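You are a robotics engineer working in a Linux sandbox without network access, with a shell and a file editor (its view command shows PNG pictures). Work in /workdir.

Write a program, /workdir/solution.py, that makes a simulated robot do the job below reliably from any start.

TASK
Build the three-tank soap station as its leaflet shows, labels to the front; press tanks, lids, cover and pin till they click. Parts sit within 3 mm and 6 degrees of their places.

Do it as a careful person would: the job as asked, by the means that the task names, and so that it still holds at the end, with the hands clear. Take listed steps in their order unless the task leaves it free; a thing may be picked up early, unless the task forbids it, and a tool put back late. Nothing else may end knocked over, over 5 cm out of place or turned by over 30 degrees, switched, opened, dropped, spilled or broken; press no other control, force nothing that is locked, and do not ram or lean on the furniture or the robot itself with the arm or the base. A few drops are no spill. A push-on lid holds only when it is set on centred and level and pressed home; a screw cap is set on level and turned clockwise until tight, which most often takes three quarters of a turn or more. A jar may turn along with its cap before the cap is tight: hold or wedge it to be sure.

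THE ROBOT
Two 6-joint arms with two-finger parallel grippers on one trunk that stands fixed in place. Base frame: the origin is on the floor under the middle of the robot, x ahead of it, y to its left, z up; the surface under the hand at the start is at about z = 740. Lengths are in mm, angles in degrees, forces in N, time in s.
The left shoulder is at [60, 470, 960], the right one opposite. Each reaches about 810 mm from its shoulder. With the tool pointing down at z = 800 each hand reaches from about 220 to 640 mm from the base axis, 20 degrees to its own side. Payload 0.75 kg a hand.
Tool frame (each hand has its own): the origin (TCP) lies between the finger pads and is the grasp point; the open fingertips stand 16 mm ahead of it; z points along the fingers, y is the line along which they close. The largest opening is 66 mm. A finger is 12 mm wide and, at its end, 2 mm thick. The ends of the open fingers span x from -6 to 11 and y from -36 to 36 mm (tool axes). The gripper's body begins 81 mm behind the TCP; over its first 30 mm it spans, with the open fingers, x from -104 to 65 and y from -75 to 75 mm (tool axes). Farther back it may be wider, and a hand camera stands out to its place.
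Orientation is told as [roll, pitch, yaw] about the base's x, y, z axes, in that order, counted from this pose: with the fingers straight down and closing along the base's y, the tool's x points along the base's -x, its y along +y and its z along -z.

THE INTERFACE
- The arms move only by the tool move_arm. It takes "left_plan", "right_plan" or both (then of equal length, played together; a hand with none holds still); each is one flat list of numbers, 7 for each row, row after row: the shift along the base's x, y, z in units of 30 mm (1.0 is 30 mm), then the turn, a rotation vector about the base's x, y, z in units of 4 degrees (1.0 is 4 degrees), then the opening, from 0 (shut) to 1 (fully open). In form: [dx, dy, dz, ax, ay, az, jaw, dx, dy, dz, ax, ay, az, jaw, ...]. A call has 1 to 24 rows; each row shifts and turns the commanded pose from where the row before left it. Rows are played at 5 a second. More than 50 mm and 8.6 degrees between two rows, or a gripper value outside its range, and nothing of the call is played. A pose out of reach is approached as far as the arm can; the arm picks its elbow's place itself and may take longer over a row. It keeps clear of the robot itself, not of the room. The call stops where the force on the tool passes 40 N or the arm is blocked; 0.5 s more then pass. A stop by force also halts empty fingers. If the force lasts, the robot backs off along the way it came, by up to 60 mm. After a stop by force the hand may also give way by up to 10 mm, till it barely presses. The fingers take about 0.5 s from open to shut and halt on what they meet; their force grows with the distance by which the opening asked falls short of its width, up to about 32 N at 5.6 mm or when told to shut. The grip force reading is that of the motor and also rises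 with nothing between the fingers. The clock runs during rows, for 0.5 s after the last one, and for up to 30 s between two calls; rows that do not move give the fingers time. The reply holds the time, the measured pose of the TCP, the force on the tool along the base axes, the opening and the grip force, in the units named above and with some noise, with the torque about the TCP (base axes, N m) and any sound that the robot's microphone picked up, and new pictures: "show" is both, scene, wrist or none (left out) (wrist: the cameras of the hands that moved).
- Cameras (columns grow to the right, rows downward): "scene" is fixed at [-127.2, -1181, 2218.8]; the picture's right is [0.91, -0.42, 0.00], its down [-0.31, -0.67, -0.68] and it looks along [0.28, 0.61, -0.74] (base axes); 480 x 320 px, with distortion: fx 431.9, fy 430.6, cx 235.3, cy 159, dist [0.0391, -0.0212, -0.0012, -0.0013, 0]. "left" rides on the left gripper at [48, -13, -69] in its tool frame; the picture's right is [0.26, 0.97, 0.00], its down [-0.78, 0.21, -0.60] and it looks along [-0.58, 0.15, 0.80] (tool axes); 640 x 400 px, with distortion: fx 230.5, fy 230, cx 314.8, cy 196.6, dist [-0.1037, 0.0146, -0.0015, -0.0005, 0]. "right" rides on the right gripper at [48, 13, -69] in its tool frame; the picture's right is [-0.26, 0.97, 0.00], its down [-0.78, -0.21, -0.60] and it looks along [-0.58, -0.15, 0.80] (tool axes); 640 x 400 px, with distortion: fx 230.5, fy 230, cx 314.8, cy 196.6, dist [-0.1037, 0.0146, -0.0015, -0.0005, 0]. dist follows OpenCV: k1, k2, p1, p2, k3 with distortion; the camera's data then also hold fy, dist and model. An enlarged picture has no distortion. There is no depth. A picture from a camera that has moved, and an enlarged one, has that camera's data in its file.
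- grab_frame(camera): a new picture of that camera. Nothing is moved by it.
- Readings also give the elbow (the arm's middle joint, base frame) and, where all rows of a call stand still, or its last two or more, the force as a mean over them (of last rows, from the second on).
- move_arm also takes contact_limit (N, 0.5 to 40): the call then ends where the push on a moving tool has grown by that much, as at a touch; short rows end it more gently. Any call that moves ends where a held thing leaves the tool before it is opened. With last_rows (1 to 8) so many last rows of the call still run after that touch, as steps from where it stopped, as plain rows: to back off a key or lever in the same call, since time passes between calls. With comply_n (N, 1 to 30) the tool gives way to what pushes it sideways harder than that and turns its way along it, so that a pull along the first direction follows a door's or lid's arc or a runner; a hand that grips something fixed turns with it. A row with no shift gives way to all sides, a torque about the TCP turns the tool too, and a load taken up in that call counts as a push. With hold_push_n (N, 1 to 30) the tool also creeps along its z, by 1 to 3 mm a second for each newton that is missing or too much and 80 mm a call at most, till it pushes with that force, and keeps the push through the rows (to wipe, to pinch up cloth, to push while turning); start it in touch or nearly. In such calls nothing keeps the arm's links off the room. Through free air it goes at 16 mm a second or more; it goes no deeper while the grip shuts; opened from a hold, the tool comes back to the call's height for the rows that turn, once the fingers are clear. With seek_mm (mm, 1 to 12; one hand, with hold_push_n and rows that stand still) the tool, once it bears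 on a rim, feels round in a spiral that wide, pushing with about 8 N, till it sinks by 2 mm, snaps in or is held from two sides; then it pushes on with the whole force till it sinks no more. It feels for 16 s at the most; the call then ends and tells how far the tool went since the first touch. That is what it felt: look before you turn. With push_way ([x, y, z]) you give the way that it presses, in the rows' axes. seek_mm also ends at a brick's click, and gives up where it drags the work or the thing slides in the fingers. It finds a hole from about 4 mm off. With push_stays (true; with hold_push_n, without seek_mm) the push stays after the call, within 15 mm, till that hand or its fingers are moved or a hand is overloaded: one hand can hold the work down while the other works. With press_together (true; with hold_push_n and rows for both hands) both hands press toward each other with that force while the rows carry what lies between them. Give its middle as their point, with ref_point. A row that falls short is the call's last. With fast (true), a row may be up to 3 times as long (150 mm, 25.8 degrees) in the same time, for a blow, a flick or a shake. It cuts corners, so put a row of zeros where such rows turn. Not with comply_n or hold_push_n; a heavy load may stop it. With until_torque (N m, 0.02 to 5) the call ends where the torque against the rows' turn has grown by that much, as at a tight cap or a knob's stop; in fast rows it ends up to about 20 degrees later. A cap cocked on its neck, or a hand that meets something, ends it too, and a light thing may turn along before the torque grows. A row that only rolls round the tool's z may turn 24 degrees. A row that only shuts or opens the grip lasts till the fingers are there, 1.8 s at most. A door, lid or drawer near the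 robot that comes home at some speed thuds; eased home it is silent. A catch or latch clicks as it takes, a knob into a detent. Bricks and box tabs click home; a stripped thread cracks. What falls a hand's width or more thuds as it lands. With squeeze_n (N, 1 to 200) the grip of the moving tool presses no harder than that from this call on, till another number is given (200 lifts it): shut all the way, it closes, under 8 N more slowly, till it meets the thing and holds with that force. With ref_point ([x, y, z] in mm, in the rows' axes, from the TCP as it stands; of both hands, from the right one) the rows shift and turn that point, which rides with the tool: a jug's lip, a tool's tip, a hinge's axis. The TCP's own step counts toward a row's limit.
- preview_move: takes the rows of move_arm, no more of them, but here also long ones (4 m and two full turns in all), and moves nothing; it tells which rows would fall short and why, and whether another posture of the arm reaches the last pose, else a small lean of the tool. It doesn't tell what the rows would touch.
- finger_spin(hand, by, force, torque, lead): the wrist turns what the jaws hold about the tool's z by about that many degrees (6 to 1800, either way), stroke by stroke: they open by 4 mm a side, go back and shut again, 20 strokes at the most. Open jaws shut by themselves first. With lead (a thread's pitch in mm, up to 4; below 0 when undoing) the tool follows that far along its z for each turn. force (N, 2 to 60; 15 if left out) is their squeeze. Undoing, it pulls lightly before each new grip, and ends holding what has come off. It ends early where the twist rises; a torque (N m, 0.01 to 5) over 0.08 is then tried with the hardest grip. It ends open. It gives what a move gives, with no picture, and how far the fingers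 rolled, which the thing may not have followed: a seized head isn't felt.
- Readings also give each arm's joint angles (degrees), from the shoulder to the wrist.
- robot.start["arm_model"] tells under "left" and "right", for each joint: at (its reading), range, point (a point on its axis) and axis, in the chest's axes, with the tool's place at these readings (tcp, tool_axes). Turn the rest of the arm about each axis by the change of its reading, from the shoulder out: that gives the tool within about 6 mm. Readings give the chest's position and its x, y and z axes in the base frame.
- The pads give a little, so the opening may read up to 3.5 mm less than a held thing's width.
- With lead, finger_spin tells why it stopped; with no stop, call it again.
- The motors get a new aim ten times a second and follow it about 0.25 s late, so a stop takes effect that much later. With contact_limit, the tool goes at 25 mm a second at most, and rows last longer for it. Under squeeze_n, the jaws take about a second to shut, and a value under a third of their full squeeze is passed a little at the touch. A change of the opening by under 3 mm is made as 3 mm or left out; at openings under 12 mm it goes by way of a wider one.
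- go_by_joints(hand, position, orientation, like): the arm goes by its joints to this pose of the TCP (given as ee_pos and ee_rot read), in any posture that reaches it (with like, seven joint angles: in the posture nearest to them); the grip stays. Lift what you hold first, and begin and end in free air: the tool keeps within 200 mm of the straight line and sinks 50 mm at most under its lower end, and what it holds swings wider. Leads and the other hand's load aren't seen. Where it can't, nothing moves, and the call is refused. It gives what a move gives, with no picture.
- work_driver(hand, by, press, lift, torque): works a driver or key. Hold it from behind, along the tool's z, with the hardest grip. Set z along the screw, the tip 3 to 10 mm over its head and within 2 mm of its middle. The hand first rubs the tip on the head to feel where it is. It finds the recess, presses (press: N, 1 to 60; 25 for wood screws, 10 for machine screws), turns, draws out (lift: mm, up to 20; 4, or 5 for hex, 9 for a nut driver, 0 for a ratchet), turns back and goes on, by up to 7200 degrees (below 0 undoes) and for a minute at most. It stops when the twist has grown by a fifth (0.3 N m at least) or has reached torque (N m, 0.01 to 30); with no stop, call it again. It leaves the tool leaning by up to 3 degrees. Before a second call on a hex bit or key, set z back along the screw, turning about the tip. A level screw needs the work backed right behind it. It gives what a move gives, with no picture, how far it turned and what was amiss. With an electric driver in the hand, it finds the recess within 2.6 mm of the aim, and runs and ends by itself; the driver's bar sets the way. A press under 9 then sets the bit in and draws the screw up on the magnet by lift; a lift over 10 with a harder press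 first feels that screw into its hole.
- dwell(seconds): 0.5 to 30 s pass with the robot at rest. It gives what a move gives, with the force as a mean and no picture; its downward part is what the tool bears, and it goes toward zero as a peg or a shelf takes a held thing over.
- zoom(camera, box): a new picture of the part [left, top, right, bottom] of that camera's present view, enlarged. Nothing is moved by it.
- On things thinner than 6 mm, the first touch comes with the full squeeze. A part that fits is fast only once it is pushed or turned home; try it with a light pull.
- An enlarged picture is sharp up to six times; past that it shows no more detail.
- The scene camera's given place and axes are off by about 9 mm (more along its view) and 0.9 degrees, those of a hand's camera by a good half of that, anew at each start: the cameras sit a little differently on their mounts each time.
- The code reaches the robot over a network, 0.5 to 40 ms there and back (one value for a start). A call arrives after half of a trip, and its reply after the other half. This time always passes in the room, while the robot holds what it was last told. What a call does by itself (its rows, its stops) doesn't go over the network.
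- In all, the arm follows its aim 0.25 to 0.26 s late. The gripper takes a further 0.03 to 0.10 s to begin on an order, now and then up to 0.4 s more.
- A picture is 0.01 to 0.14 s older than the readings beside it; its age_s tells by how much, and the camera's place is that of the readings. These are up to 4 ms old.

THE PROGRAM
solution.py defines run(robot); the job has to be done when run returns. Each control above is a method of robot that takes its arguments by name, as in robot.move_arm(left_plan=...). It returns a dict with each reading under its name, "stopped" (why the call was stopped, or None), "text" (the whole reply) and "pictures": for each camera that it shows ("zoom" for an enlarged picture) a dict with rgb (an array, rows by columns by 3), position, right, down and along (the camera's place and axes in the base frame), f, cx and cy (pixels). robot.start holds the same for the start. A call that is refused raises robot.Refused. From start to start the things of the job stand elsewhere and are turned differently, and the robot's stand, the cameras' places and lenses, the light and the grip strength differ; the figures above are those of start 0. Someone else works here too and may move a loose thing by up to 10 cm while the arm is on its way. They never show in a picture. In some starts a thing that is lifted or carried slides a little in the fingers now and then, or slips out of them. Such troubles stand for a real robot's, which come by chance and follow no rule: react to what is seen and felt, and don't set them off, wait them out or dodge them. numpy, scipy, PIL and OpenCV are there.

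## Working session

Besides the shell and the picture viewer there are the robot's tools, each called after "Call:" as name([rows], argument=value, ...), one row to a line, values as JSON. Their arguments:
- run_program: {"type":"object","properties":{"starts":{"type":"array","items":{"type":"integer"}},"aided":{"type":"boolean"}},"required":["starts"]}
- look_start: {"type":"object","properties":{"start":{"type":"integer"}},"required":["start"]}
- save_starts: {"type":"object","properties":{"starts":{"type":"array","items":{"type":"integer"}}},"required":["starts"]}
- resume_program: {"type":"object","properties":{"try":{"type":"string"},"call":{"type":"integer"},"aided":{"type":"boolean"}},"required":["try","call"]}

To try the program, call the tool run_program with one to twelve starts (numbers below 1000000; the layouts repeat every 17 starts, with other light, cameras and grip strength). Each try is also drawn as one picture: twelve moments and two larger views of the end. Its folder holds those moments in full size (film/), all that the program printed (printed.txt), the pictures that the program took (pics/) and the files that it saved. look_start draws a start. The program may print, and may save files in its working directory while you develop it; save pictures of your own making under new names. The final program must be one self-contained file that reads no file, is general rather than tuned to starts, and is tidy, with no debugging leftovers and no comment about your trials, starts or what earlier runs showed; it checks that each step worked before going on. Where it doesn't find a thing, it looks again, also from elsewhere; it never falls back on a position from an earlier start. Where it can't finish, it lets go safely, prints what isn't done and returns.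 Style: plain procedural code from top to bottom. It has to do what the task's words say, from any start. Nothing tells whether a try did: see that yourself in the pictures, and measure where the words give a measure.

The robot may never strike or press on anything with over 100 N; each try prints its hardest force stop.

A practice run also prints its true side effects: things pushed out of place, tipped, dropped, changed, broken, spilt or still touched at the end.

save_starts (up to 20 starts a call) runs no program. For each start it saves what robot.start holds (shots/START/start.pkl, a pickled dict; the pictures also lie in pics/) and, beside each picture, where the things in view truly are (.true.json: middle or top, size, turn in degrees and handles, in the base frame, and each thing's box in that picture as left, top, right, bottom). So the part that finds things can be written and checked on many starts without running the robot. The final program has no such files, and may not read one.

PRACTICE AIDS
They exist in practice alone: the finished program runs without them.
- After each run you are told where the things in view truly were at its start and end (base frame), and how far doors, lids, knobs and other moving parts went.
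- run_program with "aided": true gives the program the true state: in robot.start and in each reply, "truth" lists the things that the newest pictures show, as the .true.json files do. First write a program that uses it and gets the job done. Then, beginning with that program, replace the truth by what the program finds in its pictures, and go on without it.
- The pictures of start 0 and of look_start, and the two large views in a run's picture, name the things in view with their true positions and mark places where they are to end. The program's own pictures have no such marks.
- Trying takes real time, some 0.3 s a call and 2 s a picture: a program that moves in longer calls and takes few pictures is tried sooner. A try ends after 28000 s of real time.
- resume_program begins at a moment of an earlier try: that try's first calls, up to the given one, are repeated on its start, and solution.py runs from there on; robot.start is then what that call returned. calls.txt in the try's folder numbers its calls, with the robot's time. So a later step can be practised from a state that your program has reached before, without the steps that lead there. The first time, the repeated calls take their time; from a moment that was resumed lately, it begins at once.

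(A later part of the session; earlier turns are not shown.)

```bash
cd /workdir; cat src/45_calib.py src/50_route.py src/55_kinds.py
```

```text
# ----------------------------------------------------------------------------
# Learning the robot's errors while it works: one Kalman filter over each arm's
# joint offsets, base and camera mount, and the places of stand and board
# ----------------------------------------------------------------------------

ARM_DOUBT = (0.7, 0.7, 1, 2.5, 2.5, 2.5, 4, 4, 5, 0.4, 0.4, 0.4, 4, 4, 4, 0.35, 0.35, 0.35)
ARM_DRIFT = (0.01, 0.02, 0.02, 0.03, 0.03, 0.03, 0.1, 0.1, 0.1, 0, 0, 0, 0, 0, 0, 0, 0, 0)
UNMODELLED = covariance(0.3, 0.3, 0.3, 0.06, 0.06, 0.06)
ARM_SLOTS = {"left": slice(0, 18), "right": slice(18, 36)}
MARK_SLOTS = {"stand": slice(36, 39), "board": slice(39, 42)}
ON_PLANE = np.eye(6)[:, [0, 1, 5]]


def camera_pose(arm, joints, error=None):
    error = arm.error if error is None else error
    return (stepped(pose(arm.shoulder), error[..., 6:12]) @ forward(joints + error[..., :6])[0]
            @ stepped(arm.camera, error[..., 12:]))


def arm_view(arm, picture):
    arm.joints = joints_near(arm.joints, shifted(camera_of(picture) @ inv(arm.camera), -arm.shoulder))
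    fingers = finger_blockers(inv(stepped(arm.camera, arm.error[12:])), arm.width)
    view = make_view(picture, camera_pose(arm, arm.joints), arm.cast, fingers)
    view.arm, view.joints = arm, arm.joints
    return view


def refresh(views):
    for view in views:
        view.T = camera_pose(view.arm, view.joints)


def photograph(cell, arm):
    return arm_view(arm, cell.robot.grab_frame(camera=arm.hand)["pictures"][arm.hand])


def close_up(cell, arm, points, narrowest=110):
    """An enlarged view round some points, or none where they are not in the picture."""
    lens, local = arm.lens, apply(inv(camera_pose(arm, arm.joints)), points)
    flat = np.clip(local[:, :2] / np.maximum(local[:, 2:], 10), -1.6, 1.6)
    r2 = np.sum(flat ** 2, 1, keepdims=True)
    pixels = flat * (1 + lens["dist"][0] * r2 + lens["dist"][1] * r2 ** 2) * lens["f"] + [lens["cx"], lens["cy"]]
    size = np.array(np.shape(lens["rgb"])[1::-1])
    low, high = np.clip(pixels.min(0), 0, size), np.clip(pixels.max(0), 0, size)
    if np.any(high - low < 3):
        return []
    extent = size * np.clip(np.max((high - low + 24) / size), narrowest / size[0], 0.8)
    corner = np.clip((low + high - extent) / 2, 0, size - extent)
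    reply = cell.robot.zoom(camera=arm.hand, box=np.r_[corner, corner + extent].astype(int).tolist())
    return [arm_view(arm, reply["pictures"]["zoom"])]


def sensitivity(view, T, on_tool=False):
    """How a thing at T would seem to shift with each of the filter's values."""
    arm, H = view.arm, np.zeros((6, 42))
    errors = arm.error + 0.01 * np.eye(18)
    H[:, ARM_SLOTS[arm.hand]] = step_between(T, view.T @ inv(camera_pose(arm, view.joints, errors)) @ T).T / 0.01
    if on_tool:
        H[:, ARM_SLOTS[arm.hand]][:, :12] = 0
    return H


def move_mark(cell, name, T):
    """Corrects a mark's pose; the stand takes the fitted parts along, the board the loose ones."""
    change, cell.marks[name].T = T @ inv(cell.marks[name].T), T
    for part in cell.parts:
        if part.T is not None and part.fitted == (name == "stand"):
            part.T = change @ part.T


def learn(cell, H, cov, T, fit):
    gain = cell.cov @ H.T @ np.linalg.inv(cov)
    change = gain @ step_between(T, fit.T)
    cell.cov = cell.cov - gain @ (cov - fit.cov) @ gain.T
    cell.cov = (cell.cov + cell.cov.T) / 2
    for arm in cell.arms:
        arm.error = arm.error + change[ARM_SLOTS[arm.hand]]
    for name, slot in MARK_SLOTS.items():
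        move_mark(cell, name, stepped(cell.marks[name].T, ON_PLANE @ change[slot]))


def doubt_mark(cell, name, shift, angle):
    slot = MARK_SLOTS[name]
    cell.cov[slot, slot] += covariance(shift, shift, angle)


def sight_fingers(cell, views):
    """Learns from the open fingers how the camera sits on the hand."""
    refresh(views)
    arm = views[0].arm
    T = tool_pose(arm, views[0].joints)
    H = sensitivity(views[0], T, on_tool=True)
    cov = H @ cell.cov @ H.T + covariance(0.15, 0.15, 0.15, 0.15, 0.15, 0.15)
    bare = [Record(**{**vars(view), "fingers": [], "cache": {}}) for view in views]
    fit = locate(fingers_shape(arm.width), T, cov, bare, tries=4)
    if fit.score > 0.35:
        learn(cell, H, cov, T, fit)
    return fit.score > 0.35


def sight_mark(cell, name, views, others, least=0.35):
    """Learns from the stand or the board where the camera truly is. Gives its pose as these views show it."""
    refresh(views)
    mark, slot = cell.marks[name], ARM_SLOTS[views[0].arm.hand]
    cell.cov[slot, slot] += covariance(*ARM_DRIFT)
    H = sensitivity(views[0], mark.T)
    H[:, MARK_SLOTS[name]] = ON_PLANE
    cov = H @ cell.cov @ H.T + UNMODELLED
    lost = np.trace(cov[:3, :3]) > 5 ** 2
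    fit = locate(mark.outline, mark.T, cov, views, others=others, tries=4 if lost else 1, samples=5000 if lost else 500)
    note(name, views[0].arm.hand, round(fit.score, 2), fit.count, step_between(mark.T, fit.T), np.sqrt(np.diag(cov)))
    if fit.score < least or fit.count < 60:
        return None
    from_camera = inv(views[0].T) @ fit.T
    learn(cell, H, cov, mark.T, fit)
    refresh(views)
    return views[0].T @ from_camera


# ----------------------------------------------------------------------------
# Keeping clear of things: the hand's outline, routes and places to look from
# ----------------------------------------------------------------------------

TABLE_Z, BOARD_Z = 740.0, 750.0
TABLE_FRONT = -229.0        # in the board's frame
ROOM = make_shape([box(0, 1500, -1200, 1200, 600, TABLE_Z), box(-400, 205, -700, 700, 600, 836),
                   box(-60, 165, 370, 570, 600, 1010), box(-60, 165, -570, -370, 600, 1010),
                   box(-400, -80, -200, 200, 600, 1800)], 500)
LEAFLET = make_shape([solid([(x, y, z) for x, z in ((0, -10), (100, 290), (400, 290), (400, -10)) for y in (30, 560)])], 500)
CLOTH = make_shape([box(0, 250, -650, -350, -10, 35)], 500)
SWEEP = np.array([9, 9, 7, 4, 4, 2])        # about how far (mm) a degree of each joint moves the hand
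HAND_BODY = surface_points([box(-38, 38, -76, 76, -100, -81), box(-36, 26, -24, 24, -138, -100),
                            box(-106, -58, -24, 24, -128, -90), box(-58, -36, -20, 20, -135, -112),
                            lathe(0, 0, (36, -138), (38, -225))], 12)
FINGER_POINTS = np.vstack([(p := surface_points(FINGERS[1].solids, spacing))[(low < p[:, 2]) & (p[:, 2] <= high)]
                           for spacing, low, high in ((1.5, 13, 17), (2.5, -8, 13), (7, -90, -8))])


@functools.lru_cache(maxsize=64)
def hand_points(side, opening):
    """The hand's outline in the tool's frame, and the slack that each point needs."""
    finger = FINGER_POINTS + [0, opening / 2, 0]
    points = np.vstack([finger, finger * [1, -1, 1], HAND_BODY, [[48, -13 * side, -69]]])
    slack = np.r_[np.tile(0.04 * np.maximum(-finger[:, 2], 0), 2), np.full(len(HAND_BODY), 4), 19]
    return points, slack


def arm_clearance(arm, joints, obstacles, opening, load=None, enough=15.0):
    """How far the hand, the forearm and the points of a load stay from the obstacles in each posture."""
    T, places, _ = forward(joints + arm.error[:6])
    points, slack = hand_points(arm.side, opening)
    if load is not None:
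        points, slack = np.vstack([points, load]), np.r_[slack, np.zeros(len(load))]
    forearm = places[:, 2, None] + np.linspace(0.3, 1, 8)[:, None] * (places[:, 3] - places[:, 2])[:, None]
    world = np.concatenate([apply(base_pose(arm) @ T, points), apply(base_pose(arm), forearm)], 1)
    return clearance(world, np.r_[slack, np.full(8, 42)], obstacles, enough)


def things_in_sight(cell, *but):
    """Shapes and poses of all that is known to stand about, other than what is named or held."""
    things = [*cell.marks.values(), *cell.parts]
    left_out = [id(thing) for thing in (*but, *(arm.held for arm in cell.arms))]
    return [(thing.shape, thing.T) for thing in things if thing.T is not None and id(thing) not in left_out]


def obstacles_of(cell, *but):
    """All that the arms keep clear of. Leaflet and cloth begin behind the board, and behind any part there."""
    board, obstacles = cell.marks["board"].T, [(ROOM, np.eye(4))]
    corners = np.vstack([(0, 0, 0)] + [apply(inv(board) @ part.T, part.shape.corners[::3])
                                       for part in cell.parts if part.T is not None])
    for shape in (LEAFLET, CLOTH):
        before = corners[(corners[:, 1] > shape.low[1]) & (corners[:, 1] < shape.high[1]), 0]
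        obstacles.append((shape, board @ pose((before.max(initial=145) + 20) * EX)))
    return obstacles + things_in_sight(cell, *but)


def load_points(arm):
    return None if arm.held is None else apply(arm.in_hand, arm.held.kind.points)


def raised(joints, degrees):
    return np.clip(joints + [0, -degrees, 0.4 * degrees, 0, 0, 0], JOINT_LOW, JOINT_HIGH)


def find_route(cell, arm, goal):
    """Postures to pass on a free way to the goal: straight, over the top, or by random detours."""
    obstacles, load, start = obstacles_of(cell), load_points(arm), arm.joints
    width = round(arm.width)
    ends = arm_clearance(arm, np.array([start, goal]), obstacles, width, load, 25.0)

    def free(a, b, near_a, near_b, widening):
        length = np.abs(b - a) @ SWEEP
        count = int(length / 14) + 3
        path, extra = np.linspace(a, b, count), np.linspace(-1.5, widening * length - 1.5, count)
        need = np.minimum(20, np.minimum(near_a + extra, near_b + extra[::-1]))
        return all(np.all(arm_clearance(arm, path[k::4], obstacles, width, load, 25.0) >= need[k::4])
                   for k in range(min(4, count)))

    def tucked(joints):
        return np.r_[joints[0], arm.parked[1:3], joints[3:]]

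    rng, routes = np.random.default_rng(2), [[]]
    for degrees in (8, 16, 28):
        routes += [[raised(goal, degrees)], [raised(start, degrees)], [raised(start, degrees), raised(goal, degrees)]]
    routes += [[raised(start, d), tucked(start), tucked(goal), raised(goal, d)] for d in (20, 8, 0)]
    for _ in range(60):
        first, last = (np.clip(raised(q, 12) + rng.normal(size=6) * 10, JOINT_LOW, JOINT_HIGH) for q in (start, goal))
        routes.append([first, tucked(first), tucked(last), last])
    for widening, route in itertools.product((0.06, 0.02, 0), routes):
        stops, room = [start, *route, goal], [ends[0], *[25] * len(route), ends[1]]
        if all(free(stops[k], stops[k + 1], room[k], room[k + 1], widening) for k in range(len(stops) - 1)):
            return stops
    raise Trouble(f"no free way for the {arm.hand} arm")


def travel(cell, arm, goal, opening=None):
    """Takes an arm to a posture through free air, with the other arm parked. It halts short of the goal to
    learn its lag there. Empty jaws widen only at the goal."""
    other = cell.arms[arm is cell.arms[0]]
    if goal is not arm.parked and np.abs(other.joints - other.parked).max() > 10:
        travel(cell, other, other.parked)
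    if opening is not None and opening < arm.opening:
        set_jaw(cell, arm, opening)
    stops, arm.way_back = find_route(cell, arm, goal), []
    last_leg = np.abs(goal - stops[-2]) @ SWEEP
    halt = goal + (stops[-2] - goal) * min(100 / max(last_leg, 1), 1)
    if goal is not arm.parked and np.abs(halt - arm.joints) @ SWEEP > 100:
        stops[-1:] = [halt] * int(last_leg > 100)
        drive(cell, arm, np.vstack([joint_path(a, b) for a, b in zip(stops, stops[1:])]))
        stops = [halt, goal]
    drive(cell, arm, np.vstack([joint_path(a, b) for a, b in zip(stops, stops[1:])]))
    if opening is not None and opening > arm.opening:
        set_jaw(cell, arm, opening)


def sphere_directions(count):
    z, angle = 1 - (2 * np.arange(count) + 1) / count, np.arange(count) * np.pi * (3 - 5 ** 0.5)
    return np.c_[np.sqrt(1 - z * z) * np.cos(angle), np.sqrt(1 - z * z) * np.sin(angle), z]


def frames_along(z):
    """Rotations whose third axes are these directions."""
    x = unit(np.cross([0.01, 1, 0.02], z))
    return np.stack([x, np.cross(z, x), z], -1)


def look_from(cell, arm, target, toward, distance, but=(), twist=None):
    """Takes the camera to where it sees the target, as nearly from that side as may be. Tells whether it could."""
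    sides = sphere_directions(300)
    sides = sides[(sides @ unit(np.array(toward, float)) > 0.6) & (sides[:, 2] > 0.1)]
    blockers = [thing for thing in things_in_sight(cell, *but) if thing[0] is not BOARD]
    for shape, T in blockers:
        sides = sides[~ray_hits(shape, apply(inv(T), target), apply(inv(T), target + distance * sides))]
    sides = np.repeat(sides, 12, axis=0)
    R = frames_along(-sides) @ turn(EZ, 30.0 * np.arange(len(sides))) @ turn(EX, -22)
    joints = joints_for(arm, pose(target + distance * sides, R) @ inv(stepped(arm.camera, arm.error[12:])))
    cost = 150 * np.arccos(np.clip(sides @ unit(np.array(toward, float)), -1, 1))
    cost += 0.12 * np.abs(joints - arm.joints)[:, 3:].sum(1) if twist is None else np.abs(joints[:, 5] - twist) / 3
    order = [i for i in np.argsort(cost) if joint_room(joints[i]) > 3 and joints[i, 2] > 34]
    for first in range(0, len(order), 20):
        batch = joints[order[first:first + 20]]
        free = arm_clearance(arm, batch, obstacles_of(cell), FULL_WIDTH, load_points(arm), 25.0) > 22
        if free.any():
            travel(cell, arm, batch[free][0], FULL_WIDTH if arm.held is None else None)
            return True
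    return False


def blockers_for(cell, arm, *but):
    """What may hide a thing from this hand's camera."""
    held = [] if arm.held is None or any(arm.held is b for b in but) else [(arm.held.shape, tool_pose(arm) @ arm.in_hand)]
    return held + things_in_sight(cell, *but)


def sight_marks(cell, arm, views):
    return [sight_mark(cell, name, views, blockers_for(cell, arm, mark)) for name, mark in cell.marks.items()]


# ----------------------------------------------------------------------------
# What is known of each kind of part: how it lies, is held and goes in
# ----------------------------------------------------------------------------

PAD = np.array([3.0, 0, 11])        # the middle of the pads' hold, in the tool's frame


def make_grips(shape, holds):
    """Tool poses in the part's frame: each hold (point, closing line, width, cost) from all round."""
    frames, widths, costs = [], [], []
    for point, line, width, cost in holds:
        for y in (np.array(line, float), -np.array(line, float)):
            z = turn(y, np.arange(0, 360, 10)) @ (EX if y[2] else -EZ)
            R = np.stack([np.cross(y, z), np.broadcast_to(y, z.shape), z], -1)
            T = pose(point - R @ PAD, R)
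            free = clearance(apply(T, hand_points(0, width + 2)[0]), 0.0, [(shape, np.eye(4))]) > 0.3
            frames += list(T[free])
            widths += [width] * free.sum()
            costs += [cost] * free.sum()
    return Record(T=np.array(frames), width=np.array(widths, float), cost=np.array(costs, float))


def rest_pose(shape, down):
    """The part lying on the plane z = 0, that side down and its middle over the origin."""
    R = Rotation.align_vectors([-EZ], [unit(np.array(down, float))])[0].as_matrix()
    return pose(-(R @ shape.centre) * [1, 1, 0] - EZ * (shape.corners @ R[2]).min(), R)


def make_kind(name, parts, area, symmetry, downs, steady, holds, seat, depth, press=None):
    """Downs: the sides it may lie on. Steady: those of them to put it down on, each with its risk of toppling.
    Seat: its place in the stand. Depth: how far above that it first meets it.
    Press: for a part that clicks, the points where a fingertip can press it."""
    shape = make_shape(parts, 1.5, 0.8)
    rests = np.array([rest_pose(shape, down) for down in downs])
    return Record(name=name, solids=parts, shape=shape, sketch=make_shape(parts, 4, 0.8),
                  points=surface_points(shape.solids, 5), rests=rests, steady=steady,
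                  turns=pose(R=turn(EZ, np.arange(symmetry) * 360 / symmetry)), grips=make_grips(shape, holds),
                  area=area, seat=np.array(seat, float), depth=depth, press=press)


PAN = make_kind("drip pan", pan_parts(), (5000, 60000), 1, [-EZ, (0.06, 0, 1)], {0: 0},
                [((-51, 0, 9), EY, 29, 0), ((34.7, 0, 10), EX, 2.5, 25), ((-34.7, 35, 10), EX, 2.5, 25),
                 ((-34.7, -35, 10), EX, 2.5, 25)], (-4, 0, 10), 0)
PUMP = make_kind("pump", pump_parts(), (100, 5000), 24, [-EZ, (1, 0, -0.227), EZ], {1: 0},
                 [((0, 0, 45), EY, 16, 0), ((0, 0, 22), EY, 20, 5)], (5, 0, 46), 32)
PLATE = make_kind("push plate", plate_parts(), (250, 5000), 1, [-EZ, -EX, (1, 0, -0.78), EY, -EY, EZ, EX],
                  {6: 0, 1: 0, 0: 100},
                  [((-3, 0, 30), EY, 44, 0), ((-5, 0, 22), EY, 44, 2), ((-5, 0, 12), EY, 44, 15), ((-8, 0, 29), EY, 44, 3), ((-4, 0, 33), EY, 44, 3),
                   ((0, 0, 35), EY, 44, 6), ((7, 0, 32), EY, 44, 12), ((0, 0, 32), EX, 19.5, 20),
                   ((-5, 15, 20), EX, 9.3, 25), ((-5, -15, 20), EX, 9.3, 25),
                   ((-5, 0, 18), EZ, 36, 15), ((-5, 12, 18), EZ, 36, 20), ((-5, -12, 18), EZ, 36, 20)], (-32.2, 0, 50), 15.1)
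TANK = make_kind("tank", tank_parts(), (1300, 15000), 1, [-EZ, -EX, EX, EY, -EY, EZ], dict.fromkeys(range(5), 0),
                 [((0, 0, 86), EX, 46, 0), ((0, 0, 65), EX, 46, 3), ((0, 0, 86), EY, 52, 2), ((0, 0, 55), EY, 52, 4),
                  ((0, 0, 20), EX, 46, 12), ((0, 0, 20), EY, 52, 12), ((14, 0, 92), EY, 52, 20), ((14, 0, 7), EY, 52, 25),
                  ((0, -14, 86), EX, 46, 8), ((0, 14, 86), EX, 46, 8), ((-14, 0, 86), EY, 52, 10),
                  ((-21.85, 0, 89), EX, 2.3, 25), ((21.85, 0, 89), EX, 2.3, 25)],
                 (5, 0, 81.8), 16.2, [])
LID = make_kind("lid", lid_parts(), (700, 7000), 2, [-EZ, EZ, (1, 0, -0.38), (0, 1, -0.38), EX, EY],
                {0: 0, 1: 0, 4: 200, 5: 200},
                [((0, 0, 14), EX, 46, 0), ((0, 0, 14), EY, 52, 2), ((0, -14, 14), EX, 46, 8), ((0, 14, 14), EX, 46, 8),
                 ((-12, 0, 14), EY, 52, 10), ((12, 0, 14), EY, 52, 10)], (5, 0, 174), 6, [(0, 0, 17)])
COVER = make_kind("top cover", cover_parts(), (4000, 50000), 2, [(0.54, 0, -1), -EZ, (0.9, 0, 1), EX], {0: 0, 3: 200},
                  [((0, y, 18), EX, 50, abs(y) / 3) for y in (0, -25, 25)]
                  + [((0, 0, 30), line, 20, 8) for line in turn(EZ, np.arange(0, 180, 22.5)) @ EX],
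                  (5, 0, 188), 12, [(0, y, 22) for y in (-22, 22, -90, 90)])
PIN = make_kind("lock pin", pin_parts(), (100, 3000), 2, [(1, 0, 0.186), (1, 0, -0.32), EZ, EY], {0: 0},
                [((x, 0, 21), EY, 26, 4 * abs(x)) for x in (-4, -2.5, -1, 1, 2.5, 4)]
                + [((x, 0, 18), EY, 26, 8 + 4 * abs(x)) for x in (-3, -1.5, 1.5, 3)]
                + [((0, 0, 28), EX, 6, 3), ((-1, 0, 18), EZ, 36, 30), ((1, 0, 18), EZ, 36, 30)],
                (5, 0, 213), 11, [(0, 0, 36)])
BAYS = (("orange", "lotion", 0), ("green", "soap", 60), ("blue", "gel", -60))


def make_part(name, kind, colour, y=0):
    return Record(name=name, kind=kind, shape=kind.shape, colour=colour, seat=pose(kind.seat + y * EY), T=None,
                  last=None, sure=False, fitted=False, clicked=False, done=False, shunned=[], misses=[], failures=0)


def make_parts():
    """All parts, in the leaflet's order."""
    parts = [make_part(PAN.name, PAN, None)]
    parts += [make_part(f"{soap} pump", PUMP, None, y) for _, soap, y in BAYS]
    parts += [make_part(f"{colour} push plate", PLATE, colour, y) for colour, _, y in BAYS]
    parts += [make_part(f"{soap} tank", TANK, colour.replace("orange", "amber"), y) for colour, soap, y in BAYS]
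    parts += [make_part(f"{soap} lid", LID, colour, y) for colour, soap, y in BAYS]
    return parts + [make_part(COVER.name, COVER, None), make_part(PIN.name, PIN, "red")]
```

```bash
cd /workdir; cat src/60_find.py
```

```text
# ----------------------------------------------------------------------------
# Finding the board, the stand and the parts
# ----------------------------------------------------------------------------

KIT = make_shape(stand_parts() + board_parts(), 5)
LABEL = np.array([(-23.5, y, z) for y in range(-17, 18, 2) for z in range(44, 61, 2)])
TAB = np.array([(x, y, 10.0) for x in range(-58, -45, 2) for y in range(-10, 11, 2)])
GROUND = np.stack(np.meshgrid(np.arange(-230, 215, 4.0), np.arange(-560, 561, 4.0), [-3.0, 6, 20, 42], indexing="ij"), -1)


def wake(robot):
    """Sets up the state, learns how the cameras sit and parks both arms."""
    middle = pose((500, 0, BOARD_Z))
    cell = Record(robot=robot, arms=[make_arm(robot.start, hand) for hand in ("left", "right")], parts=make_parts(),
                  marks={name: Record(shape=shape, outline=shape, T=middle) for name, shape in (("stand", STAND), ("board", BOARD))},
                  cov=covariance(*ARM_DOUBT, *ARM_DOUBT, *[0] * 6), heard="")
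    for arm in cell.arms:
        sight_fingers(cell, [arm_view(arm, robot.start["pictures"][arm.hand])])
        aim_by_joints(cell, arm, arm.parked)
    return cell


def search_kit(cell, view):
    """The best fit of board and stand anywhere on the table."""
    fits = []
    for x, y in itertools.product((420, 500, 580), (-200, -120, -40, 40, 120)):
        T = pose((x, y, BOARD_Z))
        H = sensitivity(view, T)
        fits.append(locate(KIT, T, H @ cell.cov @ H.T + covariance(30, 30, 0.5, 0.1, 0.1, 3), [view], samples=4000))
    return max(fits, key=lambda fit: (fit.score - 0.3) * fit.count)


def find_kit(cell):
    """Looks down on the table from on high till board and stand are seen."""
    for y, arm in itertools.product((-40, 60, -140), cell.arms[::-1]):
        if not look_from(cell, arm, np.array([470, y, 800.0]), (-0.5, 0.35 * arm.side, 1), 420, cell.marks.values(), 0):
            continue
        view = photograph(cell, arm)
        fit = search_kit(cell, view)
        note("kit", fit.score, fit.count, fit.T[:3, 3])
        if fit.score > 0.42 and fit.count > 200:
            for mark in cell.marks.values():
                mark.T = pose((*fit.T[:2, 3], BOARD_Z), turn(EZ, rotvec(fit.T[:3, :3])[2]))
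            cell.cov[36:, 36:] = np.tile(covariance(30, 30, 5), (2, 2)) + covariance(*(1.5, 1.5, 0.5) * 2)
            H = sensitivity(view, cell.marks["board"].T)
            H[:, MARK_SLOTS["board"]] = ON_PLANE
            learn(cell, H, H @ cell.cov @ H.T + UNMODELLED, cell.marks["board"].T, fit)
            return
    raise Trouble("the stand is nowhere to be seen")


def find_stand(cell):
    """Looks down on the stand from on high, in case it has been moved."""
    stand, board = cell.marks["stand"], cell.marks["board"]
    for arm, toward in itertools.product(sorted(cell.arms, key=lambda arm: arm.held is not None), (-0.7, -0.2)):
        if not look_from(cell, arm, apply(stand.T, (0, 0, 80)), (toward, 0.4 * arm.side, 1), 340, [stand, *cell.parts], 0):
            continue
        views = [photograph(cell, arm)]
        sight_mark(cell, "board", views, blockers_for(cell, arm, board))
        loose = blockers_for(cell, arm, stand, *[part for part in cell.parts if part.fitted])
        fits = [locate(stand.outline, stand.T, covariance(8, 8, 1, 0.3, 0.3, 3), views, others=loose)]
        if fits[0].score < 0.42:
            fits += [locate(stand.outline, shifted(stand.T, (x, y, 0)), covariance(22, 22, 1, 0.3, 0.3, 10), views,
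                            others=loose, samples=4000) for x in range(-90, 91, 45) for y in range(-90, 91, 45)]
        fit = max(fits, key=lambda fit: fit.worth)
        note("find stand", round(fits[0].score, 2), round(fit.score, 2), fit.count, step_between(stand.T, fit.T))
        if fit.score > 0.36 and fit.count > 150:
            move_mark(cell, "stand", stepped(stand.T, ON_PLANE @ ON_PLANE.T @ step_between(stand.T, fit.T)))
            doubt_mark(cell, "stand", 2.0, 0.7)
            sight_mark(cell, "stand", views, blockers_for(cell, arm, stand))
            return
    raise Trouble("the stand is not seen")


def silhouette(view, things, grow=0):
    """The pixels that things cover."""
    mask = np.zeros(view.size[::-1], np.uint8)
    for shape, T in things:
        for piece in shape.solids:
            pixels, depth = project(view, apply(T, piece.points))
            if np.sum(depth > 3) > 2:
                corners = np.clip(pixels[depth > 3], -9000, 9000).round().astype(np.int32)
                cv2.fillConvexPoly(mask, cv2.convexHull(corners), 1)
    return cv2.dilate(mask, np.ones((2 * grow + 1,) * 2, np.uint8)) > 0


def board_mask(cell, view):
    """The pixels whose lines of sight end on the board."""
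    lines = rays(view, np.stack(np.meshgrid(*map(np.arange, view.size)), -1))
    reach = (BOARD_Z - view.T[2, 3]) / np.minimum(lines[..., 2:], -1e-3)
    ends = apply(inv(cell.marks["board"].T), view.T[:3, 3] + reach * lines)[..., :2]
    return np.all((ends > BOARD.low[:2] + 2) & (ends < BOARD.high[:2] - 2), -1)


def finger_mask(view):
    return silhouette(view, [(finger, view.T @ T) for finger, T in view.fingers], 4)


def balance_colours(cell, views):
    """Learns a camera's colour cast from the brown of the board."""
    browns = [chroma(view.rgb)[board_mask(cell, view) & ~finger_mask(view) & (view.rgb[..., 1] > 50)] for view in views]
    views[0].arm.cast[:] = np.median(np.vstack(browns), axis=0) - (0.13, -0.135)
    for view in views:
        view.cache.clear()


def mark_odd(cell, view):
    """Adds to a view's colours where something grey, black or white stands out from board or table."""
    if "odd" in view.cache:
        return
    light = cv2.GaussianBlur(np.log(view.rgb[..., 1] + np.float32(10)), (0, 0), 1.0)
    table = cv2.morphologyEx(light, cv2.MORPH_CLOSE, np.ones((35, 35), np.uint8))
    busy = cv2.morphologyEx(light, cv2.MORPH_GRADIENT, np.ones((7, 7), np.uint8))
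    on_board = board_mask(cell, view) | silhouette(view, [(HOLDERS, cell.marks["board"].T)])
    apart = cv2.erode(np.clip(2.5 * np.maximum(table - light, busy) - 0.5, 0, 1), np.ones((3, 3), np.uint8))
    view.cache["odd"] = colour_map(view, "grey") * np.where(on_board, 1, apart)


def likely_places(cell, views, colour, count):
    """Where on the table the views agree on a colour that no known thing accounts for, with the patches' sizes."""
    points = apply(cell.marks["board"].T, GROUND.reshape(-1, 3))
    known = things_in_sight(cell, cell.marks["board"]) + [(HOLDERS, cell.marks["board"].T)] * (colour == "amber")
    total, seen = np.zeros((2, len(points)))
    for view in views:
        pixels, depth = project(view, points)
        inside = np.flatnonzero(in_picture(view, pixels, depth))
        x, y = np.round(pixels[inside]).astype(int).T
        clear = ~(finger_mask(view) | silhouette(view, known, 1))[y, x]
        total[inside] += clear * colour_map(view, colour)[y, x]
        seen[inside] += np.where(clear, 1, 0.1)
    share = (total / (seen + 0.7)).reshape(GROUND.shape[:3])
    flat, places = cv2.GaussianBlur(share.max(2), (0, 0), 1.5), []
    while len(places) < count and flat.max() > 0.33:
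        peak = np.unravel_index(flat.argmax(), flat.shape)
        patches = cv2.connectedComponents((flat > 0.62 * flat[peak]).astype(np.uint8))[1]
        patch = patches == patches[peak]
        middle = GROUND[patch][:, 1].mean(0)
        if colour == "odd" and patch.sum() < 400:
            patch &= np.linalg.norm(GROUND[:, :, 1] - GROUND[peak][1], axis=-1) < 22
            middle = GROUND[patch][:, 1].mean(0)
        places.append((apply(cell.marks["board"].T, middle), 16 * patch.sum()))
        flat[cv2.dilate(patch.astype(np.uint8), np.ones((7, 7), np.uint8)) > 0] = 0
    return places


def ways_to_lie(cell, kind, place):
    """The part's resting poses round a place, turned every way."""
    local = apply(inv(cell.marks["board"].T), place)[:2]
    inside = min(np.min(local - BOARD.low[:2]), np.min(BOARD.high[:2] - local))
    heights = [BOARD_Z + 1] * int(inside > -12) + [TABLE_Z] * int(inside < 8)
    poses = []
    for rest, height in itertools.product(kind.rests, heights):
        span = 360 / len(kind.turns) if abs(rest[2, 2]) > 0.99 else 360
        poses += list(pose((*place[:2], height), turn(EZ, np.arange(0, span, 18))) @ rest)
    return poses


def scaled(view, place, pixels_per_mm):
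    """The view halved till it has about that scale at a place."""
    scale = view.K[0, 0] / np.linalg.norm(place - view.T[:3, 3])
    return halved(view, int(max(np.log2(scale / pixels_per_mm) + 0.5, 0)))


def same_pose(kind, A, B, shift=6.0, angle=20.0):
    middles = apply(A, kind.shape.centre), apply(B, kind.shape.centre)
    return np.linalg.norm(middles[0] - middles[1]) < shift and gap(A @ kind.turns, B)[1].min() < angle


def rough_poses(kind, colour, guesses, views, others, reach, count):
    """The few of the guesses, shifted a little, whose outlines best match the views."""
    shifts = np.arange(-reach, reach + 1, reach / 5)
    steps = np.array([(x, y, 0, 0, 0, yaw) for x in shifts for y in shifts for yaw in (-6, 0, 6)])
    rated = []
    for T in guesses:
        middle = pose(apply(T, kind.shape.centre), T[:3, :3])
        scores = 0
        for view in views:
            edges = visible_edges(kind.sketch, T, view, others)
            edges.points = edges.points - kind.shape.centre
            scores = scores + (score_steps(edges, middle, steps, 2, colour, 50) - 0.15) * np.sqrt(edges.outer.sum())
        rated.append((scores.max(), stepped(middle, steps[scores.argmax()]) @ pose(-kind.shape.centre)))
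    poses = []
    for _, T in sorted(rated, key=lambda entry: -entry[0]):
        if len(poses) < count and not any(same_pose(kind, T, other) for other in poses):
            poses.append(T)
    return poses


def about_middle(kind, T, *sigmas):
    """The covariance of a pose whose middle shifts and turns by that much."""
    lever = np.eye(6)
    lever[:3, 3:] = np.cross(np.eye(3), T[:3, 3] - apply(T, kind.shape.centre)).T * DEG
    return lever @ covariance(*sigmas) @ lever.T


def telltale_worth(part, T, view, others):
    """Above zero where the view shows a tank's label or the pan's tab where this pose has it, below where not."""
    points = apply(T, TAB if part.kind is PAN else LABEL)
    pixels, depth = project(view, points)
    shown = in_picture(view, pixels, depth) & ~behind(view, points, others)
    x, y = np.round(pixels[shown]).astype(int).T
    if part.kind is PAN:
        return 150 * np.sum(colour_map(view, "odd")[y, x] - 0.5) / len(points)
    if part.kind is TANK and unit(view.T[:3, 3] - points[0]) @ -T[:3, 0] > 0.2:
        return 150 * np.sum(0.6 - colour_map(view, part.colour)[y, x]) / len(points)
    return 0.0


def weigh_pose(part, T, views, coarse, others):
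    """Fits a part to several views, each of which may be a little off. The rank also counts label or tab."""
    kind, singles, telltale = part.kind, [], 0.0
    prior = np.linalg.inv(about_middle(kind, T, 5, 5, 2.5, 8, 8, 8))
    T = fit_pose(kind.sketch, T, coarse, prior, part.colour, others, (6, 5, 4)).T
    prior = np.linalg.inv(about_middle(kind, T, 1, 1, 1, 1.5, 1.5, 1.5))
    for view, rough in zip(views, coarse):
        single = fit_pose(kind.sketch, T, [rough], prior, part.colour, others, (4,))
        if view is not rough:
            fine = scaled(view, apply(T, kind.shape.centre), 2.8)
            single = fit_pose(kind.shape, single.matched, [fine], prior, part.colour, others, (6, 4), T)
        telltale += telltale_worth(part, single.T, rough, others)
        singles.append(single)
    counts, worth = np.array([single.count + 1 for single in singles]), sum(single.worth for single in singles)
    middle = stepped(T, counts @ step_between(T, np.array([single.T for single in singles])) / counts.sum())
    return Record(T=middle, worth=worth, rank=worth + min(telltale, 2 * max(worth, 0)), count=counts.sum(),
                  score=counts @ [single.score for single in singles] / counts.sum())


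def weigh_poses(cell, part, place, views, reach, count):
    """Fits of the ways in which a part may lie at a place, the best first."""
    kind, others = part.kind, things_in_sight(cell, part)
    coarse = [scaled(view, place, 1.0) for view in views]
    for view in coarse if part.colour is None else ():
        mark_odd(cell, view)
    guesses = ways_to_lie(cell, kind, place) + ([] if part.T is None else [part.T])
    fits = [weigh_pose(part, T, views, coarse, others)
            for T in rough_poses(kind, part.colour or "odd", guesses, coarse[-3:], others, reach, count)]
    if kind is PAN:
        other_way = max(fits, key=lambda fit: fit.rank).T @ pose(R=turn(EZ, 180))
        fits.append(weigh_pose(part, other_way, views, coarse, others))
    return sorted(fits, key=lambda fit: -fit.rank)


def guess_part(cell, part, place, views):
    """How well, and in what pose, a part would account for a patch in the clearest of the wide views."""
    others = things_in_sight(cell, part)
    probes = place + np.array(list(itertools.product((-15, 15), (-15, 15), (5, 25))))

    def clearness(view):
        shown = in_picture(view, *project(view, probes)) & ~behind(view, probes, others)
        return shown.sum() / (150 + np.linalg.norm(place - view.T[:3, 3]))

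    return weigh_poses(cell, part, place, sorted(views, key=clearness)[-4:], 10 + part.shape.radius / 6, 5)[0]


def misses_near(part, place):
    """How often the part has been looked at in vain there."""
    return sum(np.linalg.norm(miss - place) < 30 for miss in part.misses)


def find_parts(cell, views):
    """Gives the parts that have no pose the patches that suit them best."""
    for family in (("green",), ("blue",), ("amber", "orange"), ("red",), (None,)):
        fits = {}
        for view in views:
            view.cache.clear()
            if family[0] is None:
                mark_odd(cell, view)
        while missing := {p.kind.name: p for p in cell.parts if p.T is None and p.colour in family}:
            offers = []
            places = likely_places(cell, views, family[0] or "odd", 3 if family[0] else 7)
            for (place, area), (name, part) in itertools.product(places, missing.items()):
                if part.kind.area[0] < area < part.kind.area[1]:
                    key = next((k for k in fits if k[0] == name and np.linalg.norm(k[1:] - place) < 7), (name, *place))
                    if key not in fits:
                        fits[key] = guess_part(cell, part, place, views)
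                        note(part.name, place, area, round(fits[key].score, 2), round(fits[key].worth), fits[key].count, round(tilt_of(fits[key].T)))
                    offers.append((fits[key].rank / np.sqrt(fits[key].count) - 0.5 * misses_near(part, place), part, key))
            worth, part, key = max(offers, key=lambda offer: offer[0], default=(0, None, None))
            if worth < 0.3:
                break
            part.T, part.sure, fits[key].rank = fits[key].T, False, 0


def look_over(cell, arm, y, toward, twist):
    """A wide view of a stretch of the board, from which the arm's errors are learnt too."""
    if not look_from(cell, arm, apply(cell.marks["board"].T, (-30, y, 20)), toward, 340, [cell.marks["stand"]], twist):
        return []
    views = [photograph(cell, arm)]
    sight_marks(cell, arm, views)
    return views


def survey(cell):
    views = []
    for arm in cell.arms[::-1]:
        own = []
        for y, toward, twist in ((90, (-0.5, 0.5, 1), 0), (200, (-0.7, 0, 1), -70), (300, (0, 0, 1), 70),
                                 (330, (-0.6, 0.6, 1), 0), (260, (0.1, 0.7, 1), -110), (150, (-1, 0.5, 0.8), 110)):
            own += look_over(cell, arm, y * arm.side, np.multiply(toward, (1, arm.side, 1)), twist * arm.side)
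            if len(own) in (1, 4) and arm.held is None:
                sight_fingers(cell, close_up(cell, arm, apply(tool_pose(arm), [(0, -45, 16), (0, 45, 16), (0, 0, -15)])))
        refresh(own)
        balance_colours(cell, own)
        views += own
    refresh(views)
    return views


def find_missing(cell):
    """Looks again for what has no pose: first round where it last was, then at that very place, then everywhere."""
    missing = [part for part in cell.parts if part.T is None]
    if missing and all(part.last is not None for part in missing):
        views = []
        for place in (apply(part.last, part.shape.centre) for part in missing):
            arm = nearer_arm(cell, place)
            y = apply(inv(cell.marks["board"].T), place)[1]
            for toward, twist in (((-0.8, 0.1, 1), -60), ((-0.3, 0.8, 1), 0), ((0, 0, 1), 70)):
                views += look_over(cell, arm, y, np.multiply(toward, (1, arm.side, 1)), twist * arm.side)
        refresh(views)
        find_parts(cell, views)
        for part in missing:
            if part.T is None and not misses_near(part, apply(part.last, part.shape.centre)):
                part.T = part.last
    for _ in range(2):
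        if any(part.T is None for part in cell.parts):
            views = survey(cell)
            for view in views:
                drop_the_vanished(cell, view)
            find_parts(cell, views)
    for part in cell.parts:
        part.last = None


def lose(part):
    part.last, part.T = part.last if part.T is None else part.T, None
    part.sure = part.fitted = part.clicked = part.done = False


def drop_the_vanished(cell, view):
    """Forgets the poses of loose parts that a view plainly shows not to be there."""
    for part in cell.parts:
        if part.T is not None and not part.fitted and part is not view.arm.held:
            middle = apply(part.T, part.shape.centre)
            points = middle + 0.6 * (apply(part.T, part.kind.points) - middle)
            pixels, depth = project(view, points)
            shown = in_picture(view, pixels, depth, 10) & ~behind(view, points, blockers_for(cell, view.arm, part))
            if shown.mean() > 0.6 and depth.mean() < 420:
                x, y = np.round(pixels[shown]).astype(int).T
                if colour_map(view, part.colour or "grey")[y, x].mean() < 0.12:
                    note("vanished", part.name)
                    lose(part)


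def nearer_arm(cell, place):
    return min(cell.arms, key=lambda arm: np.linalg.norm(place - arm.shoulder))


def grounded(part, T):
    """The pose set down flat on the board or the table, where it is within a trifle of that."""
    ups = (part.kind.rests[:, None] @ part.kind.turns)[..., 2, :3].reshape(-1, 3) @ T[:3, :3].T
    lean = np.cross(ups[ups[:, 2].argmax()], EZ) / DEG
    if ups[:, 2].max() > np.cos(max(2.5, 170 / part.shape.radius) * DEG):
        middle = pose(apply(T, part.shape.centre))
        T = middle @ pose(R=turn(lean, 1)) @ inv(middle) @ T
    lowest = apply(T, part.shape.corners)[:, 2].min()
    level = BOARD_Z if lowest > (BOARD_Z + TABLE_Z) / 2 else TABLE_Z
    return shifted(T, EZ * (level - lowest) * (-5 < lowest - level < 1.5))


def inspect(cell, part):
    """Looks closely at a part from several sides, till it is plain how it lies."""
    place = apply(part.T, part.shape.centre)
    arm, views, fits = nearer_arm(cell, place), [], []
    level = part.T[:3, np.argsort(np.abs(part.T[2, :3]))[:2]].T * [1, 1, 0]
    sides = unit(np.vstack([level, -level])) @ turn(EZ, 20)
    for side in [*sides[np.argsort(-sides @ (arm.shoulder - place))], 0 * EZ]:
        if not look_from(cell, arm, place, side + EZ, 165 + 0.6 * part.shape.radius, [part]):
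            continue
        views += close_up(cell, arm, place + (part.shape.radius + 12) * sphere_directions(30))
        if len(views) < 2:
            continue
        refresh(views)
        fits = weigh_poses(cell, part, place, views, 10, 8)
        rival = max([fit.rank for fit in fits if not same_pose(part.kind, fit.T, fits[0].T)], default=0)
        note("inspect", part.name, len(views), round(fits[0].score, 2), round(fits[0].worth), round(fits[0].rank), round(rival), round(tilt_of(fits[0].T)))
        if fits[0].rank - max(rival, 0) > 30 or fits[0].worth < 10 * (len(views) - 3):
            break
    if not fits or fits[0].worth < 12 + 0.03 * fits[0].count:
        lose(part)
        part.misses.append(place)
        raise Trouble(f"the {part.name} is not where it seemed to be")
    part.T, part.sure = grounded(part, fits[0].T), True
```

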